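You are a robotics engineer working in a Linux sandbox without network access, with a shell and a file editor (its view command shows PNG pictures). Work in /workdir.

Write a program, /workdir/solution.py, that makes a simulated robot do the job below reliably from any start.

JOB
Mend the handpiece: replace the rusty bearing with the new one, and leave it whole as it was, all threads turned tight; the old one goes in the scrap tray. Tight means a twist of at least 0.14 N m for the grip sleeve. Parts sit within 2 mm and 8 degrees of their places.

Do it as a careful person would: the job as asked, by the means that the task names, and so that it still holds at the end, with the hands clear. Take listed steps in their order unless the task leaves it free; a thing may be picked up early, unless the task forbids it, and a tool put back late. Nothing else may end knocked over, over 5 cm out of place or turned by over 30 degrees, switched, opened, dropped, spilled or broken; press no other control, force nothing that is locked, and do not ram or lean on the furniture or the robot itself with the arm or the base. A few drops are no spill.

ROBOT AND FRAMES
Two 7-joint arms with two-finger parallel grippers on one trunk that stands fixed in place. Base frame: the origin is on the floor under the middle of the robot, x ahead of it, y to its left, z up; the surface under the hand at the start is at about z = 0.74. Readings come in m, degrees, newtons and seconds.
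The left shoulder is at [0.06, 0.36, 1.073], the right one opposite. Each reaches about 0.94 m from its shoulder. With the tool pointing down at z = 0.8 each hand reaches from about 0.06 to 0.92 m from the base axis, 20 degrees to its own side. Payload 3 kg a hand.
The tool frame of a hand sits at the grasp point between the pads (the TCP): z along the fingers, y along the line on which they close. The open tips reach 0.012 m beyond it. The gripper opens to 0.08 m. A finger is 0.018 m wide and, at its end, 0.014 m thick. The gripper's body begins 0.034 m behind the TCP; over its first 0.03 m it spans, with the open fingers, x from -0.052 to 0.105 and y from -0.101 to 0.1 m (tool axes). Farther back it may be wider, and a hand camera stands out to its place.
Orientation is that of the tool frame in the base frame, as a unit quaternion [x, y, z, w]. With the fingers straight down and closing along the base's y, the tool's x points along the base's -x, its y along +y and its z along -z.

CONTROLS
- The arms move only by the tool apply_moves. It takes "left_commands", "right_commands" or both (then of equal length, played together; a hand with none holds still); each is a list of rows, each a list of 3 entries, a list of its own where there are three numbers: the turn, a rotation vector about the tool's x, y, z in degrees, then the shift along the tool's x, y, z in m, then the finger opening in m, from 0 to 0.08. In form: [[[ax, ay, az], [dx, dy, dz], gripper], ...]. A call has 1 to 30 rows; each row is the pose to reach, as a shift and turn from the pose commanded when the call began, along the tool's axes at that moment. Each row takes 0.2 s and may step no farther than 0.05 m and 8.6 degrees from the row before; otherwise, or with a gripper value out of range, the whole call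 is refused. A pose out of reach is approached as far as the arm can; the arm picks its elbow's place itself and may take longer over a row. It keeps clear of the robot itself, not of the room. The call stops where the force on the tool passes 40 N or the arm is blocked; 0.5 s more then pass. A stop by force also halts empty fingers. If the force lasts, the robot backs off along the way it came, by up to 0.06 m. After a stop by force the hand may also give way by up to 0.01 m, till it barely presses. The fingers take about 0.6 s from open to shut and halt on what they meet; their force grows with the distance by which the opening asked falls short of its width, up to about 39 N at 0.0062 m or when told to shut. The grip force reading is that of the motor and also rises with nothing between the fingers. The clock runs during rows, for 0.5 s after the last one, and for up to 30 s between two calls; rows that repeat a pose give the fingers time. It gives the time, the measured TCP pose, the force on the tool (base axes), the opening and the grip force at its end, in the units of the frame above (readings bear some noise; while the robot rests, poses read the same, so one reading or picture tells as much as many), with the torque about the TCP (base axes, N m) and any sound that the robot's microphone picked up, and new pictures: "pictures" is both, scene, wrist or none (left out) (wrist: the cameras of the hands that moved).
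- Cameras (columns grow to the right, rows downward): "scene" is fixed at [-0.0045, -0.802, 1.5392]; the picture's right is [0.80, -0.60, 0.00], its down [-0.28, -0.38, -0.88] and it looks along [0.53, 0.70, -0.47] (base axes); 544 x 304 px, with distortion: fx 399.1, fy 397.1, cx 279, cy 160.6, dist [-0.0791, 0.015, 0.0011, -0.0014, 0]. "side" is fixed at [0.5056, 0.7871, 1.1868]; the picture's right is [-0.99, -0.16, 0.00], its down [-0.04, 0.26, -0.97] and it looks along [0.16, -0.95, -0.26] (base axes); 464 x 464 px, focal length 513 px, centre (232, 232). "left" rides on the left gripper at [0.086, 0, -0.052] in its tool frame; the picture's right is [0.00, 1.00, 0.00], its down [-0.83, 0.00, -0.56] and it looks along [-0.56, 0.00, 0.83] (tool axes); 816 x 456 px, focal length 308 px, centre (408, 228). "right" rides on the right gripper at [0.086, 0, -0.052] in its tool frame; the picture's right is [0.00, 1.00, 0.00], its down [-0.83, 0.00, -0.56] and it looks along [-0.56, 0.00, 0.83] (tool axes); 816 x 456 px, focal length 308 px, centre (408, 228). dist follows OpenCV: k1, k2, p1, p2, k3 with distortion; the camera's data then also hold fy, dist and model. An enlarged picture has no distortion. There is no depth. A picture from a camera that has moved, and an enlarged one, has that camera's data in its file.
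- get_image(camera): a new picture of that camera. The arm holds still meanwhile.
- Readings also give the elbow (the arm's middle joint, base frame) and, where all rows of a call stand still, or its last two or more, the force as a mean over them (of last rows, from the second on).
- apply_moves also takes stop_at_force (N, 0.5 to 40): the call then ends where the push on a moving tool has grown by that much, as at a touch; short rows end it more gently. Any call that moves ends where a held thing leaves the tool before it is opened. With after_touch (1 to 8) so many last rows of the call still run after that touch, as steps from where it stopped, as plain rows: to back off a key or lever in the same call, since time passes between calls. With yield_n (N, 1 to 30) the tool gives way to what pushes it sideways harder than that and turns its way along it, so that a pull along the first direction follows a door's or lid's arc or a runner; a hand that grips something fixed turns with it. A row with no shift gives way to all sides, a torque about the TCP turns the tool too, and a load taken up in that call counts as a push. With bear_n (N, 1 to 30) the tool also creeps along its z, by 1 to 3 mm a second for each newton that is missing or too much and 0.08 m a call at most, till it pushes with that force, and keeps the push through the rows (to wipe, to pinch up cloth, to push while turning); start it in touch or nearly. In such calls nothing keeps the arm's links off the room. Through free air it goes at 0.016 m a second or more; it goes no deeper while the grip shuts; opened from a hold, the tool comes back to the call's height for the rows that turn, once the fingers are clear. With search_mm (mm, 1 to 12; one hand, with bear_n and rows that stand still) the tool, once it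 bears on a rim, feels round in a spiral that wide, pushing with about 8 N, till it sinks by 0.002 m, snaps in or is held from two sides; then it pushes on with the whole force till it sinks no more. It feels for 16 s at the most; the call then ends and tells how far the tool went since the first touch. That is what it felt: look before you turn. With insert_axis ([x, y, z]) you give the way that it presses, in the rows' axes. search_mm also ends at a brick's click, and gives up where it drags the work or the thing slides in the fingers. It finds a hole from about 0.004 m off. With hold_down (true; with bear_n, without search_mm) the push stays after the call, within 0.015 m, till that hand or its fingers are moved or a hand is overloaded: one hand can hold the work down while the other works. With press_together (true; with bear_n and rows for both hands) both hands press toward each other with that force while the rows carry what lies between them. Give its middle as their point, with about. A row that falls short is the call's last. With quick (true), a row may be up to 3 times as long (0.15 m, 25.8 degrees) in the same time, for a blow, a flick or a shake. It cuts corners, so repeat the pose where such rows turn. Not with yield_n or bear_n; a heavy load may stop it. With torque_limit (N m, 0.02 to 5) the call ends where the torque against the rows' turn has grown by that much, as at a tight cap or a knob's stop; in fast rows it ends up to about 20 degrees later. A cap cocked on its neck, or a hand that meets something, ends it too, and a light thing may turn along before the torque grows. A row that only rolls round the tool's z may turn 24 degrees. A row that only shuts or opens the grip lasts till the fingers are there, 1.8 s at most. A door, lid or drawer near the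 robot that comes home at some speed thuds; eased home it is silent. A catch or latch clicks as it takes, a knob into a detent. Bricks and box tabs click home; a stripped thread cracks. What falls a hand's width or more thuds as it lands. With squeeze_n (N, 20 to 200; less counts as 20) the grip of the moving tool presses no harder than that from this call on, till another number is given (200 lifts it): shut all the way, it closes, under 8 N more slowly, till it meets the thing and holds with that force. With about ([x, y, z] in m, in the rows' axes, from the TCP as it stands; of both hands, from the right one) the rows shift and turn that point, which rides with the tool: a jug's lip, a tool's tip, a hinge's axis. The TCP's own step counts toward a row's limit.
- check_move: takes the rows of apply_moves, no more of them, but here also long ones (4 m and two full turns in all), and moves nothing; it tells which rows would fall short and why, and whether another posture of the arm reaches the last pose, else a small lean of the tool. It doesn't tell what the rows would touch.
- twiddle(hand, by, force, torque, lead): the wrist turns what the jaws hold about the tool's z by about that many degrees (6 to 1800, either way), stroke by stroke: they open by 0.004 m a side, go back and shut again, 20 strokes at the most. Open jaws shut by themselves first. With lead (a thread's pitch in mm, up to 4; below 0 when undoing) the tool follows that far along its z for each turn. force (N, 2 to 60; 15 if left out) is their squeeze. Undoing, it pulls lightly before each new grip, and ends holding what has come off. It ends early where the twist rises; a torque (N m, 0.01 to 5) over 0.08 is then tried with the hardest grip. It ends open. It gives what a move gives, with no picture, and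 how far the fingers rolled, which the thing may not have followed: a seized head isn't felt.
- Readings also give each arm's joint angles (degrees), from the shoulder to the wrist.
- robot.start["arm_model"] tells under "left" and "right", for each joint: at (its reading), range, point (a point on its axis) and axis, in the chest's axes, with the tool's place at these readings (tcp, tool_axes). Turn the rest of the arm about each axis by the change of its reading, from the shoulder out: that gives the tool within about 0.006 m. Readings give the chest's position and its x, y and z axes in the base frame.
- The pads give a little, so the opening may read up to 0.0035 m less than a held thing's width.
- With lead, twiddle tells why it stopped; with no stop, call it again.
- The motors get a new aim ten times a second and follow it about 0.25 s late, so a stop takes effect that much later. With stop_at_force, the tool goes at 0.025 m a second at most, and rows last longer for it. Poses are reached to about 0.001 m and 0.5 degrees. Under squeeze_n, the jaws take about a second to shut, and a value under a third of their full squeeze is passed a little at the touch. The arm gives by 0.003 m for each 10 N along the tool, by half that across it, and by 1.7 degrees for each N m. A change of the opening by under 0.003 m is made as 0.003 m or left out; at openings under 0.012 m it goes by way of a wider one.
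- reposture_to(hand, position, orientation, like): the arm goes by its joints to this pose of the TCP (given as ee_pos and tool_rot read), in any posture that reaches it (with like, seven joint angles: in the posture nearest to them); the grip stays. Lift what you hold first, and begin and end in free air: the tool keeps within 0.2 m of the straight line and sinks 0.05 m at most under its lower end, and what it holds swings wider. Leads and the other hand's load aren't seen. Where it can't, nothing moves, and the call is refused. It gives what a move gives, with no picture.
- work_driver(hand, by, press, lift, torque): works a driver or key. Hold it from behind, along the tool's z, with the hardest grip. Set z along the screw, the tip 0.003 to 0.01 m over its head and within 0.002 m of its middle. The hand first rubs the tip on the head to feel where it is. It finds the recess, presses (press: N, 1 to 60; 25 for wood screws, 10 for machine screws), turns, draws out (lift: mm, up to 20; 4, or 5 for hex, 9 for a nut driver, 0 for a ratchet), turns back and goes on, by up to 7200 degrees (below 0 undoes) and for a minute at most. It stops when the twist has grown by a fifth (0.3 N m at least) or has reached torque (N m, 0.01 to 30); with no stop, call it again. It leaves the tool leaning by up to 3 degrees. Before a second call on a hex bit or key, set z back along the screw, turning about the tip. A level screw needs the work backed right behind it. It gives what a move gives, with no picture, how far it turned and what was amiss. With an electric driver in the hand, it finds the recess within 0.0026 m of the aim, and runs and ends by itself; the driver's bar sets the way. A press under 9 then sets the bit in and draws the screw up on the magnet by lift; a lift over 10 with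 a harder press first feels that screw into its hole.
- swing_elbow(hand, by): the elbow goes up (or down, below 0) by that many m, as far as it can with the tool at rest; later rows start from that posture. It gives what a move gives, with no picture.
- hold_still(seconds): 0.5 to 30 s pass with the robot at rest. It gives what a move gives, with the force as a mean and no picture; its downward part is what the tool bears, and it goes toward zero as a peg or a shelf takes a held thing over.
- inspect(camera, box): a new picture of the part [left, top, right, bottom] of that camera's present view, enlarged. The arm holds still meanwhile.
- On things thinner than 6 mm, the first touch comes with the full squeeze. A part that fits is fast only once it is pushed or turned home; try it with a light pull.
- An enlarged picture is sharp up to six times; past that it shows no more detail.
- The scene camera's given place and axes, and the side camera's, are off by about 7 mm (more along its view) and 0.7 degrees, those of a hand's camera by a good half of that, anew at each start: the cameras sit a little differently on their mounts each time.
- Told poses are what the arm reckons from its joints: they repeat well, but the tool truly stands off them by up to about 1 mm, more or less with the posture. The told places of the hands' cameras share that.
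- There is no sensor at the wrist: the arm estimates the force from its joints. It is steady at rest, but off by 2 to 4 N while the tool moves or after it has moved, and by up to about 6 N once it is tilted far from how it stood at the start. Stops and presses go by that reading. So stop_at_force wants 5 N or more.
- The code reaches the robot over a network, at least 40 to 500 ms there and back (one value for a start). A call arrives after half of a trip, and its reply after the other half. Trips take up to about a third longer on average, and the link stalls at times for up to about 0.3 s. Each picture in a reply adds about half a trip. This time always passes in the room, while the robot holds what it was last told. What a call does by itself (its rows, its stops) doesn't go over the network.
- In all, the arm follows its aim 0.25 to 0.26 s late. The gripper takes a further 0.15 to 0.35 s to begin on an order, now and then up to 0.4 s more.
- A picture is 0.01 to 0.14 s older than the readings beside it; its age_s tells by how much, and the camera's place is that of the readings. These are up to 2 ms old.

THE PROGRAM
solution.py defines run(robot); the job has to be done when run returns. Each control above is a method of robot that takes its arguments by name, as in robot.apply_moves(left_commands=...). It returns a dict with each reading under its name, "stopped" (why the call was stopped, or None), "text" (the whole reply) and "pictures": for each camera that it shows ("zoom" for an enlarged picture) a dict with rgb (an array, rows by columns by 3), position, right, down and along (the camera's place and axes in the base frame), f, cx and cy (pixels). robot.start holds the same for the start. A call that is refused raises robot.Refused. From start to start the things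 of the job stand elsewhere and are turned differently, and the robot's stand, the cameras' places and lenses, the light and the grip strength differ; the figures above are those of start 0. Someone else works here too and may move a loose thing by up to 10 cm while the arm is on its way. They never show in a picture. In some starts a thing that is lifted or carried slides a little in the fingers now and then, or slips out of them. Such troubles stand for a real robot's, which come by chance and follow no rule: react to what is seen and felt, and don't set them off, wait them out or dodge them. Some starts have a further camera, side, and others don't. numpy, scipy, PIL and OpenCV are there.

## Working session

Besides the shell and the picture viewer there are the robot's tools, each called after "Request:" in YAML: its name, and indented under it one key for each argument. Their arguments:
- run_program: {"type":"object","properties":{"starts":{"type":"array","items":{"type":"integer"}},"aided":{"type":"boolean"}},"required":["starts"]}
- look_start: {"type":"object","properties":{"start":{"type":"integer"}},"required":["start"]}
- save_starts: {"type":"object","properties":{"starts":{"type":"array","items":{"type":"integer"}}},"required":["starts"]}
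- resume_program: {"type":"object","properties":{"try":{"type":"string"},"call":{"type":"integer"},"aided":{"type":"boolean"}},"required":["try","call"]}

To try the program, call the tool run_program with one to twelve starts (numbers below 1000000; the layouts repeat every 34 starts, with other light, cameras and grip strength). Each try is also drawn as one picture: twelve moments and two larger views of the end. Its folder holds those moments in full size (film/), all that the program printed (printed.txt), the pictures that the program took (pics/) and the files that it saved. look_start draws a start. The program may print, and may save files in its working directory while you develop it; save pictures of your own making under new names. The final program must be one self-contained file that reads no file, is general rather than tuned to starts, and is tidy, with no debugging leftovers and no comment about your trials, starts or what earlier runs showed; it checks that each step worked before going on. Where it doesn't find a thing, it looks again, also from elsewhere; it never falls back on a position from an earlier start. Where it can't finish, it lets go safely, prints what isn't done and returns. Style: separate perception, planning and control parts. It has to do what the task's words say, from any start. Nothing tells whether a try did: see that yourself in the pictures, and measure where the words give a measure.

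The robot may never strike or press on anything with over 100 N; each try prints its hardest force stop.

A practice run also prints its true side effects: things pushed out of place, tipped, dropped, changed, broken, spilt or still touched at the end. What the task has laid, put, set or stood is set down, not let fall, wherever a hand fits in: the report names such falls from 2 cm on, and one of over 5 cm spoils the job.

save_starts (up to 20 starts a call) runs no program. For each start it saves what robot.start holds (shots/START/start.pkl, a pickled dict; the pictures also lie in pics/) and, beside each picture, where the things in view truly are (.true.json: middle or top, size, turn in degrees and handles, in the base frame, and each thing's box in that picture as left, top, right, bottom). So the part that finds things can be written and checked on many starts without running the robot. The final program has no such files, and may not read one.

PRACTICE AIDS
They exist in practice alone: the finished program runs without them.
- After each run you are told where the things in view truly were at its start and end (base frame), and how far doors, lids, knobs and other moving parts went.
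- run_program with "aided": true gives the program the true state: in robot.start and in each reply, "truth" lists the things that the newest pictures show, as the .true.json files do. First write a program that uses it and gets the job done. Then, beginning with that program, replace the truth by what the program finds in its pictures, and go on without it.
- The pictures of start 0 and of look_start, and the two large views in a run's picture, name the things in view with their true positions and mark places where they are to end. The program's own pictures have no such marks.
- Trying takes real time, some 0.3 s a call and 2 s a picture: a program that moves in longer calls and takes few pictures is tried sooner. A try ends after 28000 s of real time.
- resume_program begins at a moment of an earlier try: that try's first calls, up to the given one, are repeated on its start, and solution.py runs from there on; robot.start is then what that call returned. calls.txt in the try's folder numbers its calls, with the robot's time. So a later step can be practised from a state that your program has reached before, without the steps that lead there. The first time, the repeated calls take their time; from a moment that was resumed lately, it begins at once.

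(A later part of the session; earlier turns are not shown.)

```bash
cd /workdir; cat dev/src/20_fit.py dev/src/25_table.py dev/src/28_locate.py
```

```text
# ======================================================================================
# Perception: fitting shapes to the edges in a picture
# ======================================================================================

class View:
    """A picture, the pose of its camera, and the outlines of what stands in front of the scene."""

    def __init__(self, picture, mount_error=Pose(np.zeros(3))):
        self.rgb = np.asarray(picture['rgb'], np.float32)
        axes = np.column_stack([picture['right'], picture['down'], picture['along']])
        self.told = Pose(np.asarray(picture['position'], float), Rotation.from_matrix(axes).as_matrix())
        self.camera = self.told @ mount_error
        self.tool = self.told @ CAMERA_MOUNT.inverse()
        self.table_tint = np.zeros(3)
        self.f = float(picture['f'])
        self.centre = np.array([picture['cx'], picture['cy']], float) - 0.5
        self.blind = np.zeros(self.rgb.shape[:2], np.uint8)

    def project(self, points):
        local = self.camera.local(points)
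        return self.centre + self.f * local[..., :2] / np.maximum(local[..., 2:], 1e-3)

    def on_level(self, pixels, z):
        """Where the rays through the pixels meet a horizontal plane."""
        slopes = (np.asarray(pixels, float) - self.centre) / self.f
        rays = np.concatenate([slopes, np.ones_like(slopes[..., :1])], -1) @ self.camera.R.T
        return self.camera.p + rays * (z - self.camera.p[2]) / np.minimum(rays[..., 2:], -1e-3)

    def pixels_per_metre(self, point):
        return self.f / max(self.camera.local(point)[2], 0.02)

    def cover(self, corners):
        """Mark the outline of a convex body as hiding what lies behind it."""
        hull = cv2.convexHull(np.clip(self.project(corners), -9999, 9999).astype(np.int32))
        cv2.fillConvexPoly(self.blind, hull, 1)

    def ignoring(self, bodies):
        view = copy(self)
        view.blind = self.blind.copy()
        for corners in bodies:
            view.cover(corners)
        return view

    def shows(self, pixels, border=3):
        height, width = self.blind.shape
        u, v = np.moveaxis(np.rint(pixels).astype(int), -1, 0)
        inside = (u >= border) & (u < width - border) & (v >= border) & (v < height - border)
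        return inside & (self.blind[v.clip(0, height - 1), u.clip(0, width - 1)] == 0)

    def silhouettes(self, point):
        """A coarser view that only tells black things from the rest, with the gleams on them wiped out."""
        per_mm = self.pixels_per_metre(point) * MM
        scale = min(1.0, 5 / per_mm)
        matt = cv2.morphologyEx(self.smooth.max(2), cv2.MORPH_OPEN, disc(0.3 * per_mm))
        shade = np.interp(matt / np.exp(self.table_tint[2]), [0.35, 0.7], [0, 30]).astype(np.float32)
        view = copy(self)
        view.rgb = cv2.resize(np.dstack([shade] * 3), None, fx=scale, fy=scale, interpolation=cv2.INTER_AREA)
        view.blind = cv2.resize(self.blind, None, fx=scale, fy=scale, interpolation=cv2.INTER_NEAREST)
        view.f, view.centre = self.f * scale, (self.centre + 0.5) * scale - 0.5
        for name in ('smooth', 'edges'):
            vars(view).pop(name, None)
        return view

    @cached_property
    def smooth(self):
        return cv2.GaussianBlur(self.rgb, (0, 0), 0.8)

    def colours(self, points):
        pixels = self.project(points)
        return sample(self.smooth, pixels[self.shows(pixels)][None])[0] if self.shows(pixels).any() else np.zeros((0, 3))

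    @cached_property
    def edges(self):
        """Edge strength and doubled edge angle as a vector field, and the grain of the picture."""
        image = cv2.GaussianBlur(self.rgb, (0, 0), 1.3)
        gu, gv = (cv2.Sobel(image, cv2.CV_32F, *order, scale=1 / 8) for order in ((1, 0), (0, 1)))
        vectors = np.dstack([(gu * gu - gv * gv).sum(2), 2 * (gu * gv).sum(2)])
        power = np.linalg.norm(vectors, axis=2)
        strength = np.sqrt(power)
        grain = max(float(np.percentile(strength, 40)), 0.25)
        ridge = np.clip(strength - cv2.GaussianBlur(strength, (0, 0), 2.5) * 0.8, 0, None)
        vectors *= (ridge / (ridge + 2.5 * grain) / (power + 1e-6) * (self.blind == 0))[..., None]
        return vectors.astype(np.float32), grain


def disc(radius):
    size = 2 * max(1, int(round(radius))) + 1
    return cv2.getStructuringElement(cv2.MORPH_ELLIPSE, (size, size))


def sample(image, pixels):
    """Interpolated values of an image at a two-dimensional array of pixels."""
    return cv2.remap(image, np.asarray(pixels, np.float32), None, cv2.INTER_LINEAR, borderMode=cv2.BORDER_CONSTANT)


def projected_outline(shape, pose, view):
    """Points on the visible edges of a shape, their pixels, and the edge normals in the picture."""
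    points, tangents = shape.outline(pose.local(view.camera.p))
    points, tangents = pose.place(points), tangents @ pose.R.T
    pixels = view.project(points)
    along = unit(view.project(points + 1e-4 * tangents) - pixels)
    return points, pixels, np.column_stack([-along[:, 1], along[:, 0]])


def search_shape(shape, view, pose, offsets, step, keep=3):
    """The shifts of a pose, out of a lattice of the given step, where its edges match best, with their scores."""
    points, _, normals = projected_outline(shape, pose, view)
    thinned = slice(None, None, max(1, len(points) // 140))
    points, normals = points[thinned], normals[thinned]
    wanted = np.column_stack([normals[:, 0] ** 2 - normals[:, 1] ** 2, 2 * normals[:, 0] * normals[:, 1]])
    blur = max(0.45 * step * view.pixels_per_metre(pose.p), 0.6)
    vectors = cv2.GaussianBlur(view.edges[0], (0, 0), blur)
    scores = np.concatenate([(sample(vectors, view.project(points + chunk[:, None])) * wanted).sum(2).mean(1)
                             for chunk in np.array_split(offsets, 1 + len(offsets) // 4000)])
    best = []
    while len(best) < keep and np.isfinite(scores.max()):
        offset = offsets[scores.argmax()]
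        best.append((scores.max(), pose.shifted(offset)))
        scores[np.linalg.norm(offsets - offset, axis=1) < 3.1 * step] = -np.inf
    return best


def match_edges(view, pixels, normals, reach):
    """For each point: how far along its normal the likeliest edge lies, and how distinct it is."""
    steps = span(reach + 1.5, 0.5)
    lines = pixels[:, None] + steps[:, None] * normals[:, None]
    along = np.column_stack([normals[:, 1], -normals[:, 0]])[:, None]
    profile = sum(sample(view.smooth, lines + shift * along) for shift in (-1.5, 0, 1.5)) / 3
    slope = np.linalg.norm(profile[:, 3:] - profile[:, :-3], axis=2) / 1.5
    steps = (steps[3:] + steps[:-3]) / 2
    peaks = (slope[:, 1:-1] > slope[:, :-2]) & (slope[:, 1:-1] >= slope[:, 2:])
    distinct = np.clip(slope[:, 1:-1] - 1.5 * view.edges[1], 0, None)
    distinct = distinct / (distinct + 3 * view.edges[1]) * peaks
    best = (distinct * np.exp(-0.5 * (steps[1:-1] / (0.8 * reach)) ** 2)).argmax(1)
    rows = np.arange(len(pixels))
    before, peak, after = (slope[rows, best + k] for k in range(3))
    fraction = np.clip(0.5 * (before - after) / np.minimum(before - 2 * peak + after, -1e-6), -0.5, 0.5)
    return steps[best + 1] + 0.5 * fraction, distinct[rows, best]


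@dataclass
class Fit:
    pose: Pose
    support: float      # share of the shape's visible edges that the pictures bear out
    seen: float         # share of the shape's edges that lie in the pictures


def refine_shape(shape, views, pose, shift_sd, turn_sd, basis=np.eye(3), reach=6.0):
    """Slide a shape onto the edges.  The spreads, along the basis, say how freely it may move.

    The shape may also spin about its axis, and seem a little larger or smaller than it is.
    """
    spread = np.maximum([*shift_sd, *np.radians([*turn_sd, shape.spin_sd]), shape.size_sd], 1e-7)
    moved, support, seen = np.zeros(8), 0.0, 0.0
    for radius in [max(reach * share, 1.5) for share in (1, 0.8, 0.6, 0.45, 0.3, 0.3, 0.25)]:
        pivot, pivots = pose.place(shape.middle), np.vstack([basis.T, pose.axis])
        slopes, gaps, weights, total = [], [], [], 0
        for view in views:
            points, pixels, normals = projected_outline(shape, pose, view)
            total += len(points)
            shown = view.shows(pixels)
            if not shown.any():
                continue
            points, pixels, normals = points[shown], pixels[shown], normals[shown]
            gap, weight = match_edges(view, pixels, normals, radius)
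            motions = [*basis.T, *(np.cross(axis, points - pivot) for axis in pivots), points - pivot]
            slopes.append(np.column_stack([((view.project(points + 1e-5 * motion) - pixels) * normals).sum(1) / 1e-5
                                           for motion in motions]))
            gaps.append(gap)
            weights.append(weight)
        if sum(map(len, gaps)) < 12:
            return Fit(pose, 0.0, 0.0)
        slope, gap, weight = np.vstack(slopes) * spread, np.concatenate(gaps), np.concatenate(weights)
        step = np.zeros(8)
        for _ in range(4):
            trust = 0.25 * weight / (1 + ((gap - slope @ step) / (0.4 * radius)) ** 2) ** 2
            step = np.linalg.solve(slope.T @ (slope * trust[:, None]) + np.eye(8), slope.T @ (trust * gap) - moved)
        moved[:7] += step[:7]
        support = float(np.mean(np.minimum(1.6 * weight, 1) * np.exp(-0.5 * (gap - slope @ step) ** 2)))
        seen = len(gap) / total
        step = step * spread
        pose = pose.swung(turned(np.degrees(step[3:7] @ pivots)), pivot).shifted(basis @ step[:3])
    return Fit(pose, support, seen)


def locate_shape(shape, view, guesses, offsets, step, shift_sd, turn_sd=(0, 0, 0), basis=np.eye(3), keep=5):
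    """Search round each guess, refine the best matches, and return the best fit."""
    if shape.black:
        view = view.silhouettes(guesses[0].p)
    spun = [Pose(guess.p, guess.R @ turned(spin * UP)) for guess in guesses for spin in shape.spins]
    matches = sorted((match for pose in spun for match in search_shape(shape, view, pose, offsets, step)),
                     key=lambda match: -match[0])
    reach = float(np.clip(1.2 * step * view.pixels_per_metre(guesses[0].p), 3, 14))
    fits = [refine_shape(shape, [view], pose, shift_sd, turn_sd, basis, reach) for _, pose in matches[:max(keep, len(shape.spins))]]
    return max(fits, key=lambda fit: fit.support * min(1.0, 0.5 + fit.seen))


# ======================================================================================
# Perception: telling the things on the table by their colours
# ======================================================================================

def tint_of(rgb):
    """Logarithms of red over green, of blue over green, and of green."""
    red, green, blue = np.moveaxis(np.log(rgb + 6.0), -1, 0)
    return np.stack([red - green, blue - green, green], -1)


def table_tint(view):
    """The tint of the table, which fills most of the space before the robot."""
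    colours = view.colours(lattice(np.arange(0.5, 0.86, 0.01), span(0.35, 0.01), [TABLE_Z]))
    return np.median(tint_of(colours if len(colours) else view.rgb.reshape(-1, 3)), 0)


# The tests take tints from which the table's tint has been subtracted.
def is_table(red, blue, light):
    return (abs(red) < 0.07) & (blue > -0.2) & (blue < 0.09) & (light > -0.9)


def is_blue(red, blue, light):
    return (blue > 0.14) & (blue - red > 0.15)


def is_red(red, blue, light):
    return (red > 0.5) & (blue > -0.1)


def is_wood(red, blue, light):
    return (red > 0.13) & (blue < -0.13) & (light > -0.9)


def is_paper(red, blue, light):
    return (red > 0.09) & (blue > -0.08) & (light > -0.3)


@dataclass
class Patch:
    """The rectangle round a connected area; its long side lies along the x axis of its pose."""
    pose: Pose
    length: float
    width: float
    table_around: float


class TopView:
    """Pictures laid onto a horizontal plane, one layer for each."""

    def __init__(self, views, centre, reach, cell, z=TABLE_Z):
        steps = span(reach, cell)
        self.cell = cell
        self.points = (at_height(centre, z) + lattice(steps, steps, [0])).reshape(len(steps), len(steps), 3)
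        pixels = [view.project(self.points) for view in views]
        self.shown = np.array([view.shows(where) for view, where in zip(views, pixels)])
        self.tints = np.array([tint_of(sample(view.smooth, where)) - view.table_tint
                               for view, where in zip(views, pixels)])
        self.table = self.anywhere(is_table)

    def anywhere(self, test):
        return (test(*np.moveaxis(self.tints, -1, 0)) & self.shown).any(0)

    def disc(self, radius):
        return disc(radius / self.cell)

    def patches(self, mask, gap):
        """The connected areas of a mask, with narrow gaps bridged."""
        labels, count = ndimage.label(cv2.morphologyEx(mask.astype(np.uint8), cv2.MORPH_CLOSE, self.disc(gap)))
        patches = []
        for label in np.nonzero(np.bincount(labels.ravel())[1:] >= 4)[0] + 1:
            area = labels == label
            centre, sides, angle = cv2.minAreaRect((self.points[area][:, :2] / MM).astype(np.float32))
            inner, outer = (cv2.dilate(area.astype(np.uint8), self.disc(radius)) for radius in (0.006, 0.016))
            ring = (outer > inner) & self.shown.any(0)
            pose = Pose(at_height(np.array(centre) * MM, TABLE_Z), turned(UP * (angle + 90 * (sides[1] > sides[0]))))
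            patches.append(Patch(pose, max(sides) * MM + self.cell, min(sides) * MM + self.cell,
                                 float(self.table[ring].mean()) if ring.any() else 0.0))
        return patches


def find_rectangle(views, centre, reach, test, size):
    """Pose of the flat-topped thing of a given colour and size that stands on the table, or None."""
    length, width, height = size
    top = TopView(views, centre, reach, 2 * MM, TABLE_Z + 0.8 * height)
    rated = [(abs(np.log(patch.length / length)) + abs(np.log(patch.width / width)) + 1 - patch.table_around, patch)
             for patch in top.patches(top.anywhere(test) & ~top.table, 3 * MM) if patch.table_around > 0.35]
    misfit, patch = min(rated, key=lambda pair: pair[0], default=(np.inf, None))
    return patch.pose if misfit < 1.1 else None


def find_card(views, centre):
    """Pose of the front edge of the card's foot, with x pointing into the card, or None."""
    top = TopView(views, centre, 0.5, 4 * MM)
    paper = (top.anywhere(is_paper) & ~top.table).astype(np.float32)
    table = top.table.astype(np.float32)
    half = CARD_SIZE[0] / 2
    behind = lattice([0.004, 0.008], span(half - 0.005, 0.012), [0])
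    before = np.vstack([lattice([-0.004, -0.008], span(half - 0.005, 0.012), [0]),
                        lattice([0.002], [-half - 0.02, -half - 0.012, half + 0.012, half + 0.02] * 5, [0])])
    border = (cv2.dilate(table, top.disc(top.cell)) * paper > 0) & (np.linalg.norm(top.points - centre, axis=2) < 0.35)
    feet = top.points[border]
    best, pose = 0.62, None
    for angle in np.arange(0, 360, 1.5):
        rotation = turned(UP * angle)
        facing = feet[(feet - centre) @ rotation[:, 0] > 0.05]
        if len(facing):
            scores = np.prod([sample(layer, (facing[:, None] + probes @ rotation.T - top.points[0, 0])[..., 1::-1]
                                     / top.cell).mean(1) for layer, probes in ((paper, behind), (table, before))], 0)
            if scores.max() > best:
                best, pose = scores.max(), Pose(facing[scores.argmax()], rotation)
    return pose


def sharp_patches(view, centre, reach):
    """The small things with sharp edges that a picture shows on the bare table."""
    top = TopView([view], centre, reach, 1.5 * MM, TABLE_Z + 0.003)
    in_the_open = cv2.erode(top.shown[0].astype(np.uint8), top.disc(0.004)) > 0
    edges = (cv2.morphologyEx(top.tints[0], cv2.MORPH_GRADIENT, top.disc(top.cell)) > (0.15, 0.2, 0.35)).any(2)
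    near_edges = cv2.dilate((edges & in_the_open).astype(np.uint8), top.disc(0.003)) > 0
    return [patch for patch in top.patches(near_edges & in_the_open & ~top.table, 3 * MM)
            if patch.width > 0.004 and 0.008 < patch.length < 0.15 and patch.table_around > 0.6]


def find_strays(views, known_bodies, centre, reach):
    """Patches on the table that belong to none of the known things, the nearest first."""
    patches = [patch for view in views for patch in sharp_patches(view.ignoring(known_bodies), centre, reach)]
    strays = []
    for patch in sorted(patches, key=lambda patch: norm(patch.pose.p - centre)):
        if all(norm(patch.pose.p - other.pose.p) > 0.012 for other in strays):
            strays.append(patch)
    return strays


# ======================================================================================
# Perception: finding the parts
# ======================================================================================

def measure_mount(picture, opening):
    """How a hand's camera sits off its told place, judged by the fingers, and how well they were seen."""
    view = View(picture)
    offsets = lattice(span(0.008, 0.0007), span(0.008, 0.0007), span(0.012, 0.001)) @ view.told.R.T
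    fit = locate_shape(finger_shape(opening), view, [view.tool], offsets, 0.0007, [0.003] * 3, [0.2] * 3)
    return CAMERA_MOUNT.inverse() @ fit.pose.inverse() @ view.told, fit.support


def locate_resting(part, view, guess, reach):
    """A part that rests as a guessed pose has it, within some reach of that place."""
    shape, guesses, turn_sd = part.shape, [guess], [0, 0, 0]
    if not guess.is_upright:
        turn_sd = [3, 3, 5]
    elif part is BUR:
        shape, turn_sd = SUNK_BUR, [3, 3, 0]
        guesses = [Pose(guess.p, turned(lean)) for lean in lattice(span(3, 3), span(3, 3), [0])]
    step = max(0.4 * MM, reach / 30)
    offsets = lattice(span(reach, step), span(reach, step), [0])
    return locate_shape(shape, view, guesses, offsets, step, [0.003, 0.003, 0.0002], turn_sd)


def sight_plane(pose, tool):
    """Normal of the plane through a hand's camera and a part's axis.  One picture tells no more of the part's lean."""
    return unit(np.cross(pose.axis, pose.p - (tool @ CAMERA_MOUNT).p))


def set_in_planes(pose, pivot, normals):
    """A pose, swung about a point on its axis till the axis lies in two planes."""
    axis = np.cross(*normals)
    return pose.swung(aligning(pose.axis, axis * np.sign(axis @ pose.axis)), pose.place(pivot * UP))


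def likely_poses(part, view, place, reach):
    """The best fit of a part lying on its side near a point of a surface and, if it can stand, of it standing."""
    angles = np.linspace(0, 360, max(18, int(part.shape.length / 0.0008)), endpoint=False)
    step = reach / 20
    offsets = lattice(span(reach, step), span(reach, step), [0])
    lying = locate_shape(part.shape, view, [part.shape.lying(place, angle) for angle in angles], offsets, step,
                         [0.003, 0.003, 0.0003], [3, 3, 6], keep=10)
    return [lying] if part is BUR else [lying, locate_resting(part, view, Pose(place), reach)]


def stands_out(shape, view, pose):
    """The share of a shape's area whose colour is not found round it."""
    body = np.zeros_like(view.blind)
    circles = [view.project(pose.place([radius * towards(angle) + height * UP for angle in range(0, 360, 20)]))
               for radius, height in shape.outside]
    for pair in zip(circles, circles[1:]):
        cv2.fillConvexPoly(body, cv2.convexHull(np.vstack(pair).astype(np.int32)), 1)
    gap = cv2.distanceTransform(1 - body, cv2.DIST_L2, 3) / view.pixels_per_metre(pose.p)
    own, around = (view.smooth[area & (view.blind == 0)] for area in (body > 0, (gap > 0.0015) & (gap < 0.005)))
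    if min(len(own), len(around)) < 20:
        return 0.0
    own, around = (tint_of(colours[::1 + len(colours) // 500]) / (0.06, 0.06, 0.2) for colours in (own, around))
    return float(np.mean((cdist(own, around, 'chebyshev') < 1).mean(1) < 0.04))


def resembles(part, view, pose):
    """Whether the colours at a pose suit a part.  The new bearing differs from the rusty one in its blue seal."""
    if stands_out(part.shape, view, pose) < 0.4:
        return False
    if part.shape is not NEW_BEARING.shape:
        return True
    face = part.shape.length * UP * (pose.local(view.camera.p)[2] > 0)
    tints = tint_of(view.colours(pose.place(SEAL_POINTS + face))) - view.table_tint
    return (is_blue(*tints.T).sum() > len(tints) / 3) == (part is NEW_BEARING)


def locate_on_axis(part, view, axis, lowest, highest):
    """A part that sits on the spindle with its foot between two heights."""
    offsets = lattice(span(0.0004, 0.0004), span(0.0004, 0.0004), np.arange(0, highest - lowest, 0.0004))
    return locate_shape(SUNK_BUR if part is BUR else part.shape, view, [Pose(at_height(axis, lowest))], offsets, 0.0004,
                        [0.0001, 0.0001, 0.003], [2, 2, 0])


@dataclass(frozen=True)
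class Hold:
    """How a part sits in the fingers: its foot in the tool frame, and the hand's tilt that sets it upright."""
    part: Part
    foot: np.ndarray
    tilt: float

    @staticmethod
    def of(part, tool, pose):
        held = tool.inverse() @ pose
        tilt = float(np.degrees(np.arctan2(held.axis[0], -held.axis[2])))
        if part.reversible and abs(tilt) > 90:
            return Hold(part, held.place(part.shape.length * UP), wrapped(tilt + 180))
        return Hold(part, held.p, tilt)

    @property
    def pose(self):
        return Pose(self.foot, turned([0, -self.tilt, 0]) @ np.diag([1.0, -1, -1]))

    @property
    def is_sound(self):
        """Whether the part can be fitted to the handpiece with this hold."""
        if self.part is BUR:
            return -65 < self.tilt < 50
        return abs(self.tilt) < 17 and -self.foot @ self.pose.axis < self.part.grip + 0.003


def locate_in_fingers(view, expected, freely=False):
    """Fit a held part, which may have shifted a little or, `freely`, a lot.  Returns the hold and its support."""
    part, tool = expected.part, view.tool
    shape, pose = HELD_SPRING if part is SPRING else part.shape, tool @ expected.pose
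    frame = np.column_stack([np.cross(tool.R[:, 1], pose.axis), tool.R[:, 1], pose.axis])
    fine = span(0.0004, 0.0004)
    if freely:
        pad = tool.place([0, 0, 0.006])
        guesses = [pose.swung(turned(tool.R[:, 1] * turn), pad) for turn in span(48, 4 if part in (BUR, SLEEVE) else 8)]
        offsets = lattice(span(0.004, 0.0005), [0], np.arange(-0.006 - 0.45 * shape.length, 0.005, 0.0005)) @ frame.T
        fit = locate_shape(shape, view, guesses, offsets, 0.0005, [0.001, 0.0003, 0.001], [0.5, 3, 0], frame, 12)
    else:
        offsets = lattice([0], fine, span(0.0016, 0.0004)) @ frame.T
        fit = locate_shape(shape, view, [pose], offsets, 0.0004, [0.0002, 0.0003, 0.001], [0.5, 0.7, 0], frame)
    return Hold.of(part, tool, fit.pose), fit.support


def locate_holes(view, block):
    """Pose of the block, made exact by the rims of its holes."""
    guesses = [block.swung(turned(UP * turn), block.p) for turn in (-6, -3, 0, 3, 6)]
    offsets = lattice(span(0.007, 0.0005), span(0.007, 0.0005), [0])
    return locate_shape(HOLES, view, guesses, offsets, 0.0005, [0.002, 0.002, 0], [0, 0, 3])
```

```bash
cd /workdir; cat dev/debug.py dev/sub.py dev/snap.py dev/build.sh dev/t4.py dev/t5.py
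```

```text
# ---- development tracing ----
import functools, traceback
np.set_printoptions(precision=4, suppress=True, linewidth=200)
class _D: t = 0; truth = {}; n = 0; job = None; depth = 0; calls = 0
_KEY = {'bur': 'grinding bur', 'nose cone': 'nose cone', 'grip sleeve': 'grip sleeve', 'front bearing': 'red', 'spring': 'prel', 'spacer': 'brass', 'rusty bearing': 'rusty', 'new bearing': 'bearing'}
def _tr(part):
    for k, t in _D.truth.items():
        if k.startswith(_KEY[part.name]): return t
_D.file = open('log.txt', 'w'); _D.said = 0
def _log(*a):
    print('%6.1f c%d' % (_D.t, _D.calls) + ' ' * _D.depth, *a, file=_D.file, flush=True)
    if str(a[0]).startswith('TROUBLE') and _D.said < 4: _D.said += 1; print('c%d' % _D.calls, ' '.join(map(str, a[1:]))[:110])
class _Spy:
    def __init__(s, r): s._r = r; s.start = r.start; s.Refused = r.Refused
    def __getattr__(s, k):
        f = getattr(s._r, k)
        def g(**kw):
            _D.calls += 1
            r = f(**kw); _D.t = r.get('time_s', _D.t)
            if k == 'check_move':
                if 'every row' not in r['text']: _log('  check:', r['text'][:130].replace('\n', ' '))
                return r
            if r.get('truth'): _D.truth.update({t['name']: t for t in r['truth'] if 'centre' in t})
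            x = [l[:150] for l in r['text'].split('\n') if l.startswith(('heard', 'stopped', 'fingers rolled')) or 'out of reach' in l]
            if x or r.get('stopped'): _log('  !', x or r['stopped'][:150])
            return r
        return g
def _trace(cls, name, post=None, quiet=False):
    f = getattr(cls, name)
    @functools.wraps(f)
    def g(s, *a, **k):
        nm = ' '.join(x.name for x in a if isinstance(x, Part))
        if not quiet: _log('>', name, nm)
        _D.depth += 1
        try: r = f(s, *a, **k)
        except Trouble as e:
            if not getattr(e, 'told', 0): _log('TROUBLE in', name, ':', str(e)[:160]); e.told = 1
            raise
        finally: _D.depth -= 1
        if post: _log(' ', name, nm, post(s, r, *a))
        return r
    setattr(cls, name, g)
def _overlay(view, shape, pose, tag):
    im = ((view.rgb / 255) ** 0.7 * 255).astype(np.uint8)[:, :, ::-1].copy()
    _, px, _ = projected_outline(shape, pose, view)
    for (u, v), ok in zip(px, view.shows(px)):
        if abs(u) < 5000 and abs(v) < 5000: cv2.circle(im, (int(round(u * 16)), int(round(v * 16))), 16, (0, 255, 255) if ok else (255, 0, 255), -1, cv2.LINE_AA, 4)
    im = im[::-1, ::-1].copy(); cv2.putText(im, tag, (190, 22), 0, 0.7, (0, 0, 255), 2)
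    _D.n += 1; cv2.imwrite('o%03d.jpg' % _D.n, im)
    import pickle
    pickle.dump(dict(png=cv2.imencode('.png', view.rgb.astype(np.uint8))[1], blind=cv2.imencode('.png', view.blind)[1], told=(view.told.p, view.told.R), camera=(view.camera.p, view.camera.R), f=view.f, centre=view.centre, tint=view.table_tint, truth=_D.truth, pose=(pose.p, pose.R)), open('o%03d.pkl' % _D.n, 'wb'))
_ls = locate_shape
def locate_shape(shape, view, *a, **k):
    fit = _ls(shape, view, *a, **k)
    parts = [p for p in (BUR, CONE, SLEEVE, FRONT_BEARING, SPRING, SPACER, RUSTY_BEARING, NEW_BEARING) if p.shape is shape or (p is BUR and shape is SUNK_BUR) or (p is SPRING and shape is HELD_SPRING)]
    nm = parts[0].name if parts else 'wire'; c = fit.pose.place(shape.middle); e = ''
    ts = [t for t in map(_tr, parts) if t]
    if ts:
        t = min(ts, key=lambda t: norm(c - t['centre'])); e = 'err %s tilt %s' % (((c - t['centre']) * 1e3).round(1), t['tilt'])
    _overlay(view, shape, fit.pose, 'c%d %s %.2f' % (_D.calls, nm, fit.support))
    _log('   fit o%03d %s sup %.2f seen %.2f at %s lean %.1f %s' % (_D.n, nm, fit.support, fit.seen, fit.pose.p, angle_between(fit.pose.axis, UP), e))
    return fit
_st = lambda a: 'p %s lag %.1f w %.4f' % (a.pose.p, a.lag * 1e3, a.width)
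_sn = lambda s: s and 'az %.0f tilt %.0f p %s' % (s.azimuth, s.tilt, s.p)
for _n in ('survey', 'lay_aside', 'fit', 'take_off', 'set_down', 'pick_up', 'stow_bur', 'scrap', 'check_scrapped', 'search', 'recover', 'find', 'drive', 'lay_in_tray', 'release', 'look_around'):
    _trace(Job, _n)
_trace(Job, 'check_hold', lambda s, r: 'foot %s tilt %.1f w %.4f' % ((r.foot * 1e3).round(1), r.tilt, s.arm.width), True)
_trace(Job, 'find_axis', lambda s, r, *a: '%s %s mount %s %.2f' % (r, s.arm.side, s.arm.mount_error.p, s.arm.mount_support), True)
_trace(Job, 'grip', lambda s, r, *a: s.arm.side + ' ' + _st(s.arm) + ' q7 %.0f tilt %.0f' % (s.arm.roll, a[1].tilt), True)
_trace(Job, 'is_home', lambda s, r, p, t: '%s off %.1f' % (r, (s.mounted[p] - p.seat) * 1e3), True)
_trace(Job, 'stance_aside', lambda s, r, *a: _sn(r), True)
_sp = set_in_planes
def set_in_planes(*a):
    r = _sp(*a); _log('   lean by planes', r.axis * 57.3, 'cross %.2f' % norm(np.cross(*a[2])), _tr(BUR) and _tr(BUR)['tilt']); return r
_trace(Job, 'enter', lambda s, r, *a: r)
_trace(Job, 'identify', lambda s, r, *a: '%s at %s' % (r, a[1]), True)
_trace(Job, 'choose_landing', lambda s, r, *a: r and _sn(r[0]), True)
_trace(Job, 'choose_grasp', lambda s, r, *a: _sn(r), True)
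_trace(Arm, 'feel_down', lambda s, r, *a: '%s to %.4f %s' % (r, a[0].p[2], _st(s)), True)
_trace(Arm, 'wring', lambda s, r, *a: _st(s), True)
_so = stands_out
def stands_out(*a):
    r = _so(*a); _log('   stands_out %.2f' % r); return r
_fs = find_strays
def find_strays(views, bodies, centre, reach):
    r = _fs(views, bodies, centre, reach)
    if r:
        v = views[-1].ignoring(bodies); im = ((v.rgb / 255) ** 0.7 * 255).astype(np.uint8)[:, :, ::-1].copy(); im[v.blind > 0] //= 2
        for p in r: cv2.polylines(im, [v.project(p.pose.place([(a * p.length / 2, b * p.width / 2, 0) for a, b in ((1, 1), (1, -1), (-1, -1), (-1, 1))])).astype(np.int32)], True, (0, 255, 255), 1)
        _D.n += 1; cv2.imwrite('o%03d.jpg' % _D.n, im[::-1, ::-1])
        _log('   strays o%03d' % _D.n, ['%s %.0fx%.0f' % (p.pose.p[:2].round(3), p.length * 1e3, p.width * 1e3) for p in r])
    return r
import pickle, os
_PARTS = {p.name: p for p in (*STACK, NEW_BEARING)}
class _Pk(pickle.Pickler):
    def persistent_id(s, o):
        if isinstance(o, Part): return ('part', o.name)
        if isinstance(o, Shape): return ('shape', next(n for n, p in _PARTS.items() if p.shape is o))
        if isinstance(o, _Spy): return ('robot', 0)
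        if isinstance(o, type) and o.__module__ == Pose.__module__ and globals().get(o.__name__) is o: return ('class', o.__name__)
class _Up(pickle.Unpickler):
    def persistent_load(s, i):
        return {'part': lambda n: _PARTS[n], 'shape': lambda n: _PARTS[n].shape, 'robot': lambda n: _D.spy, 'class': lambda n: globals()[n]}[i[0]](i[1])
_D.step = 0; _D.skip = 0; _D.only = 99; _D.resume = None; _D.recovering = False
def _snap(job):
    with open('s%04d.pkl' % _D.calls, 'wb') as f: _Pk(f).dump((job, _D.step, _D.calls))
_persist = Job.persist
def _persist2(s, step, part=None):
    if part is None: return _persist(s, step)
    _D.step += 1
    if _D.step < _D.skip or _D.step >= _D.skip + _D.only: return
    _snap(s)
    if _D.recovering: _D.recovering = False; s.recover(part)
    return _persist(s, step, part)
Job.persist = _persist2
_recover = Job.recover
def _recover2(s, part):
    _snap(s); return _recover(s, part)
Job.recover = _recover2
_DROPS = []     # (method, part name, height of the TCP or None, shift in xy)
def _dropper(name):
    f = getattr(Job, name)
    def g(s, *a, **k):
        for d in list(_DROPS):
            if s.arm.hold and d[:2] == (name, s.arm.hold.part.name):
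                _DROPS.remove(d); arm = s.arm
                st = arm.stance; st = replace(st, p=at_height(s.axis + d[3], d[2]), tilt=d[4] if len(d) > 4 else st.tilt); arm.travel(st)
                _log('TEST DROP', d); arm.set_jaws(arm.hold.part.opening); arm.play([arm.stance] * 5); arm.rise(); arm.set_jaws(0.0)
        return f(s, *a, **k)
    setattr(Job, name, g)
for _n in ('set_down', 'stow_bur', 'lay_in_tray', 'entry_azimuth'): _dropper(_n)
def run(robot):
    _D.spy = _Spy(robot)
    try:
        if _D.resume:
            job, _D.skip, _D.calls = _Up(open(_D.resume, 'rb')).load(); job.survey = lambda: None
            _snap0 = _snap
            globals()['_snap'] = lambda j: None
        else: job = Job(_D.spy)
        job.run()
    except Exception: print(traceback.format_exc())
    _log('END')
import glob
def _file(a):
    fs=[p for p in sorted(glob.glob('/workdir/dev/src/*.py'))+['/workdir/dev/debug.py'] if a in open(p).read()]
    assert fs, ('missing', a)
    return fs[0]
def sub(a, b, n=1):
    p=_file(a); s=open(p).read(); assert n==0 or s.count(a)==n, (p,a,s.count(a)); open(p,'w').write(s.replace(a,b))
def cut(a, b, new):
    p=_file(a); s=open(p).read(); assert s.count(a)==1,(p,a,s.count(a)); i=s.index(a); j=s.index(b,i+1) if b else len(s); open(p,'w').write(s[:i]+new+s[j:])
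from lib import *
exec(compile(open('/workdir/dev/debug.py').read().split('_D.step = 0')[0].split('import pickle, os')[1].join(['import pickle, os', '']), 'dbg', 'exec'))
class _Spy: pass
class _D: spy = None
def snap(path): return _Up(open(path, 'rb')).load()[0]
#!/bin/bash
cd /workdir/dev
if [ "$1" = final ]; then cat src/*.py > ../solution.py; else cat src/*.py debug.py $1 > ../solution.py; fi
python3 -c "import ast;ast.parse(open('/workdir/solution.py').read())"; wc -l ../solution.py
from snap import *
f=sorted(glob.glob('/workdir/runs/034_start1/s*.pkl'))[-2]
j = snap(f); b = j.bench; part=BUR
pose = b.loose[part]; print(f, pose.p, heading(pose.axis), part.shape.lowest(pose), pose.place(UP*part.waist))
print({p.name: q.p for p, q in b.loose.items()})
obs = b.obstacles(part, floor=part.shape.lowest(pose))
for arm in j.arms:
    limb = arm.limb; print(limb.azimuth_range(pose.p))
    print(arm.side, ' '.join('%d/%d:%d'%(round(s.azimuth), s.tilt, round(limb.clearance(s, part.opening, obs)*1e3)) for s in grasps(limb, part, pose, 0)))
from t1 import *
import sys
class FA:
    def __init__(s, side, st): s.side=side; s.limb=Limb(side, st); s.hold=None
    def can_reach(s,*a): return True
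for s in map(int, sys.argv[1:]) if sys.argv[1:] else range(34):
    t0=time.time()
    st=pickle.load(open(f'/workdir/shots/{s}/start.pkl','rb')); V=[mk(st['pictures'][k],err_of(s,k)) for k in('left','right')]
    T={}
    for f in glob.glob(f'/workdir/shots/{s}/pics/*.true.json'):
        for t in json.load(open(f))['things']:
            if 'centre' in t: T[t['name']]=t
    if 'scrap tray' not in T: T['scrap tray']=dict(centre=[.5,-.4,0],yaw=0); print('notray',end=' ')
    H=at_height(T['grip sleeve']['centre'],TABLE_Z); sg=1 if H[1]>-.03 else -1
    P=find_rectangle(V,np.array([.7,0,0]),.5,is_blue,PLATE_SIZE); B=find_rectangle(V,H,.45,is_wood,BLOCK_SIZE) or Pose(H+sg*np.array([.08,.2,0]),P.R)
    Tr=Pose(at_height(T['scrap tray']['centre'],TABLE_Z),turned(UP*T['scrap tray']['yaw'])); C=find_card(V,H)
    j=Job.__new__(Job); j.arms=[FA(k,st) for k in('left','right')]; j.use=lambda a: setattr(j,'arm',a); j.liked_roll=0; j.axis=H
    j.worker=j.arm=min(j.arms,key=lambda a: norm(a.limb.shoulder-H)); j.mounted={p:p.seat for p in STACK}
    j.bench=b=Bench(Pose(H,P.R),C,Tr,B,TopView(V,H,.36,3*MM),j.mounted); b.loose[NEW_BEARING]=Pose(at_height(T['bearing']['centre'],TABLE_Z))
    o=[]
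    def d(nm,x,op=None,obs=None):
        o.append(nm+(' NONE!!' if x is None else ' %s%d/%d'%(j.arm.side[0] if j.arm is not j.worker else '',x.azimuth,x.tilt)+('' if obs is None else '(%d)'%(j.arm.limb.clearance(x,op,obs)*1e3)))); j.arm=j.worker
    d('post',j.stance_at_handpiece(LOWEST_TCP_OVER_SPINDLE,0,SWING+5)); d('ring',j.stance_at_handpiece(.839,RING_TILT,RING_SWING)); d('blk',j.stance_at_block(TILTS),BUR.opening,b.obstacles())
    del j.mounted[BUR]; b.loose[BUR]=b.bur_in_block()
    for p in STACK[-2:0:-1]:
        del j.mounted[p]; j.arm.hold=Hold(p,np.array([0,0,p.grip]),0.); l=j.spot_on_table(j.worker)
        if l is None: o.append(p.name+' NO SPOT!!')
        else: b.loose[p]=Pose(l[1])
    del j.mounted[RUSTY_BEARING]; j.arm.hold=Hold(RUSTY_BEARING,np.array([0,0,.0135]),0.)
    l=j.choose_landing(tray_landings(b,j.arm.limb,j.arm.hold,0)); d('tray',l and l[0],RUSTY_BEARING.opening,b.obstacles(floor=TRAY_FLOOR))
    if l is None:
        j.arm=j.other(j.worker); l=j.choose_landing(tray_landings(b,j.arm.limb,j.worker.hold,0)); d('tray2',l and l[0])
    for p in (NEW_BEARING,*STACK[1:]):
        if p in b.loose:
            d(p.name[-7:],j.choose_grasp(p,(j.worker,j.other(j.worker))),p.opening,b.obstacles(p,floor=p.shape.lowest(b.loose[p]))); del b.loose[p]; j.mounted[p]=p.seat
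    print(s,'' if C else 'nocard',' | '.join(o),'%.0fs'%(time.time()-t0))
```

```bash
cd /workdir; cat dev/lib.py dev/t1.py | head -80; ls runs | tail -15; grep -n "TROUBLE\|check:\|reach" runs/035_start38/log.txt | cut -c1-260 | head -30
```

```text
import glob, json, pickle, os
_d = os.path.dirname(os.path.abspath(__file__))
exec(compile(''.join(open(f).read() for f in sorted(glob.glob(_d + '/src/*.py'))), 'sol', 'exec'))
np.set_printoptions(precision=3, suppress=True, linewidth=170)
def load(name):
    j = json.load(open(name + '.json')); j['rgb'] = cv2.imread(name + '.png')[:, :, ::-1]; return j
def tru(j, name):
    for t in j.get('truth') or []:
        if t['name'].startswith(name) and 'centre' in t: return t
def overlay(view, items, label='', gamma=0.7, up=1):
    im = ((view.rgb / 255) ** gamma * 255).astype(np.uint8)[:, :, ::-1].copy()
    if up != 1: im = cv2.resize(im, None, fx=up, fy=up, interpolation=cv2.INTER_CUBIC)
    for shape, pose in items:
        _, px, _ = projected_outline(shape, pose, view)
        for (u, v), ok in zip((px + 0.5) * up - 0.5, view.shows(px)):
            if abs(u) < 5000 and abs(v) < 5000: cv2.circle(im, (int(round(u * 16)), int(round(v * 16))), 16, (0, 255, 255) if ok else (255, 0, 255), -1, cv2.LINE_AA, 4)
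    im = im[::-1, ::-1].copy(); cv2.putText(im, label, (5, 18), 0, 0.6, (0, 0, 255), 2); return im
def sheet(ims, cols, out='/workdir/v/a.jpg', scale=1.0, crop=None):
    if crop: ims = [i[:, i.shape[1] // 2 - crop // 2:i.shape[1] // 2 + crop // 2] for i in ims]
    ims = ims + [ims[0] * 0] * (-len(ims) % cols)
    im = np.vstack([np.hstack(ims[i:i + cols]) for i in range(0, len(ims), cols)])
    cv2.imwrite(out, cv2.resize(im, None, fx=scale, fy=scale, interpolation=cv2.INTER_AREA), [1, 90])
from scipy.spatial import cKDTree
def bundle(build, x0, sd, iters=8, radii=(6, 5, 4, 3, 2, 2, 1.5, 1.5)):
    """build(x) -> list of (view, mount, shape, pose). Gauss-Newton on edge matches."""
    x = np.array(x0, float); x0 = x.copy(); sd = np.array(sd, float)
    def outl(item):
        v, m, s, p = item; v.camera = v.told @ m; return projected_outline(s, p, v)[1:]
    for r in radii[:iters]:
        M = []
        for it in build(x):
            px, n = outl(it); ok = it[0].shows(px); px, n = px[ok], n[ok]
            g, w = match_edges(it[0], px, n, r); M.append((px, n, g, w))
        def res(x):
            o = []
            for it, (px, n, g, w) in zip(build(x), M):
                q, m = outl(it)
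                k = cKDTree(np.c_[q, 6 * (m[:, 0]**2 - m[:, 1]**2), 12 * m[:, 0] * m[:, 1]]).query(np.c_[px, 6 * (n[:, 0]**2 - n[:, 1]**2), 12 * n[:, 0] * n[:, 1]])[1]
                mm = m[k] * np.sign((m[k] * n).sum(1))[:, None]
                o.append(((q[k] - px) * unit(n + mm)).sum(1))
            return np.concatenate(o)
        g = np.concatenate([m[2] for m in M]); w = np.concatenate([m[3] for m in M])
        J = np.zeros((len(g), len(x)))
        for i in np.nonzero(sd)[0]:
            h = 0.02; d = np.eye(len(x))[i] * h; c = (res(x + d) - res(x - d)) / (2 * h); c[np.abs(c) > 60] = 0; J[:, i] = c * sd[i]
        st = np.zeros(len(x)); mv = (x - x0) / np.maximum(sd, 1e-9)
        for _ in range(4):
            t = 0.25 * w / (1 + ((g - J @ st) / (0.4 * r)) ** 2) ** 2
            st = np.linalg.solve(J.T @ (J * t[:, None]) + np.eye(len(x)), J.T @ (t * g) - mv)
        x = x + st * sd
    e = g - J @ st
    for it in build(x): outl(it)
    return x, np.mean(np.minimum(1.6 * w, 1) * np.exp(-0.5 * e ** 2)), np.median(np.abs(e))
def mount(x): return Pose(np.array(x[:3]) * MM, turned(x[3:6]))
def told_mount(st, side):
    s = pickle.load(open(f'/workdir/shots/{st}/start.pkl', 'rb'))
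    return Pose(np.array(s[side + '_ee_pos']), Rotation.from_quat(s[side + '_tool_rot']).as_matrix()).inverse() @ View(s['pictures'][side]).told
_E = {}
def err_of(st, side):
    if (st, side) not in _E:
        s = pickle.load(open(f'/workdir/shots/{st}/start.pkl', 'rb')); v = View(s['pictures'][side])
        f = locate_shape(finger_shape(s[side + '_width']), v, [v.told @ CAMERA_MOUNT.inverse()], lattice(span(.008,.0007),span(.008,.0007),span(.011,.001)) @ v.told.R.T, .0007, [.003]*3, [.2]*3)
        _E[st, side] = CAMERA_MOUNT.inverse() @ f.pose.inverse() @ v.told
    return _E[st, side]
def dview(name):
    st = int(name.split('start')[1].split('/')[0]); j = load('/workdir/runs/' + name); side = 'right' if st % 34 in (1, 28) else 'left'
    v = View(j, err_of(st, side)); v.E = err_of(st, side); v.tool = v.told @ CAMERA_MOUNT.inverse(); v.j = j
    for b in FINGER_BLOCKS:
        for c in on_both_fingers(b, j['width']): v.cover(v.tool.place(c))
    return v
def oview(run, n):
    d = pickle.load(open('/workdir/runs/%s/o%03d.pkl' % (run, n), 'rb')); R = d['told'][1]
    v = View(dict(rgb=cv2.imdecode(d['png'], -1), position=d['told'][0], right=R[:, 0], down=R[:, 1], along=R[:, 2], f=d['f'], cx=d['centre'][0] + .5, cy=d['centre'][1] + .5))
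    v.camera = Pose(*d['camera']); v.blind = cv2.imdecode(d['blind'], -1); v.table_tint = d['tint']; v.truth = d['truth']; v.fit = Pose(*d['pose']); return v
from lib import *
import time
def truths(s):
    T={}
    for f in glob.glob(f'/workdir/shots/{s}/pics/*.true.json'):
        for k,v in json.load(open(f)).items():
034_start1
034_start16
034_start22
035_start35
035_start36
035_start37
035_start38
035_start39
035_start42
035_start45
035_start49
035_start55
035_start60
035_start61
035_start62
134: 560.9 c290      check: left hand would fall short: row 2, 3 (row 2: the arm is stretched; short by 0.011 m and 7.0 degrees; another posture of the arm re
136: 564.3 c291     ! ['left hand out of reach, approached as far as the arm can: row 10 (row 10: the arm is stretched; short by 0.012 m and 7.0 degrees)']
137: 565.2 c292     ! ['left hand out of reach, approached as far as the arm can: row 2 (row 2: the arm is stretched; short by 0.009 m and 6.0 degrees)']
138: 565.2 c292   TROUBLE in set_down : the left hand cannot get over [0.75  0.203 0.821]
144: 566.2 c295      check: left hand would fall short: row 2, 3 (row 2: the arm is stretched; short by 0.009 m and 6.0 degrees; another posture of the arm re
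146: 567.9 c296     ! ['left hand out of reach, approached as far as the arm can: row 2 (row 2: the arm is stretched; short by 0.009 m and 6.0 degrees)']
147: 569.1 c297     ! ['left hand out of reach, approached as far as the arm can: row 2 (row 2: the arm is stretched; short by 0.008 m and 6.0 degrees)']
148: 569.1 c297   TROUBLE in set_down : the left hand cannot get over [0.75  0.203 0.821]
154: 569.9 c300      check: left hand would fall short: row 2, 3 (row 2: the arm is stretched; short by 0.008 m and 6.0 degrees; another posture of the arm re
156: 571.8 c301     ! ['left hand out of reach, approached as far as the arm can: row 2 (row 2: the arm is stretched; short by 0.008 m and 6.0 degrees)']
157: 572.8 c302     ! ['left hand out of reach, approached as far as the arm can: row 2 (row 2: the arm is stretched; short by 0.007 m and 5.0 degrees)']
158: 572.8 c302   TROUBLE in set_down : the left hand cannot get over [0.735 0.203 0.821]
164: 573.5 c305      check: left hand would fall short: row 2, 3 (row 2: the arm is stretched; short by 0.006 m and 5.0 degrees; another posture of the arm re
166: 575.4 c306     ! ['left hand out of reach, approached as far as the arm can: row 2 (row 2: the arm is stretched; short by 0.006 m and 5.0 degrees)']
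167: 576.4 c307     ! ['left hand out of reach, approached as far as the arm can: row 2 (row 2: the arm is stretched; short by 0.006 m and 4.0 degrees)']
168: 576.4 c307   TROUBLE in set_down : the left hand cannot get over [0.735 0.203 0.821]
174: 577.3 c310      check: left hand would fall short: row 2 (row 2: the arm is stretched; short by 0.003 m and 4.0 degrees; another posture of the arm reach
176: 579.2 c311     ! ['left hand out of reach, approached as far as the arm can: row 2 (row 2: the arm is stretched; short by 0.003 m and 4.0 degrees)']
177: 580.2 c312     ! ['left hand out of reach, approached as far as the arm can: row 2 (row 2: the arm is stretched; short by 0.003 m and 3.0 degrees)']
178: 580.2 c312   TROUBLE in set_down : the left hand cannot get over [0.645 0.098 0.821]
184: 581.0 c315      check: left hand would fall short: row 2 (row 2: the arm is stretched; short by 0.003 m and 3.0 degrees; another posture of the arm reach
186: 583.1 c316     ! ['left hand out of reach, approached as far as the arm can: row 2 (row 2: the arm is stretched; short by 0.003 m and 3.0 degrees)']
267: 898.2 c488  TROUBLE in fit : the left hand was stopped: stopped in row 5 (left hand): the held thing left the tool; the commanded pose is now the measured one
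281: 912.3 c499   TROUBLE in pick_up : the grip sleeve cannot be got at
295: 925.8 c509   TROUBLE in pick_up : the grip sleeve cannot be got at
309: 939.0 c519   TROUBLE in pick_up : the grip sleeve cannot be got at
323: 952.2 c529   TROUBLE in pick_up : the grip sleeve cannot be got at
337: 965.4 c539   TROUBLE in pick_up : the grip sleeve cannot be got at
351: 978.7 c549   TROUBLE in pick_up : the grip sleeve cannot be got at
365: 992.1 c559   TROUBLE in pick_up : the grip sleeve cannot be got at
```

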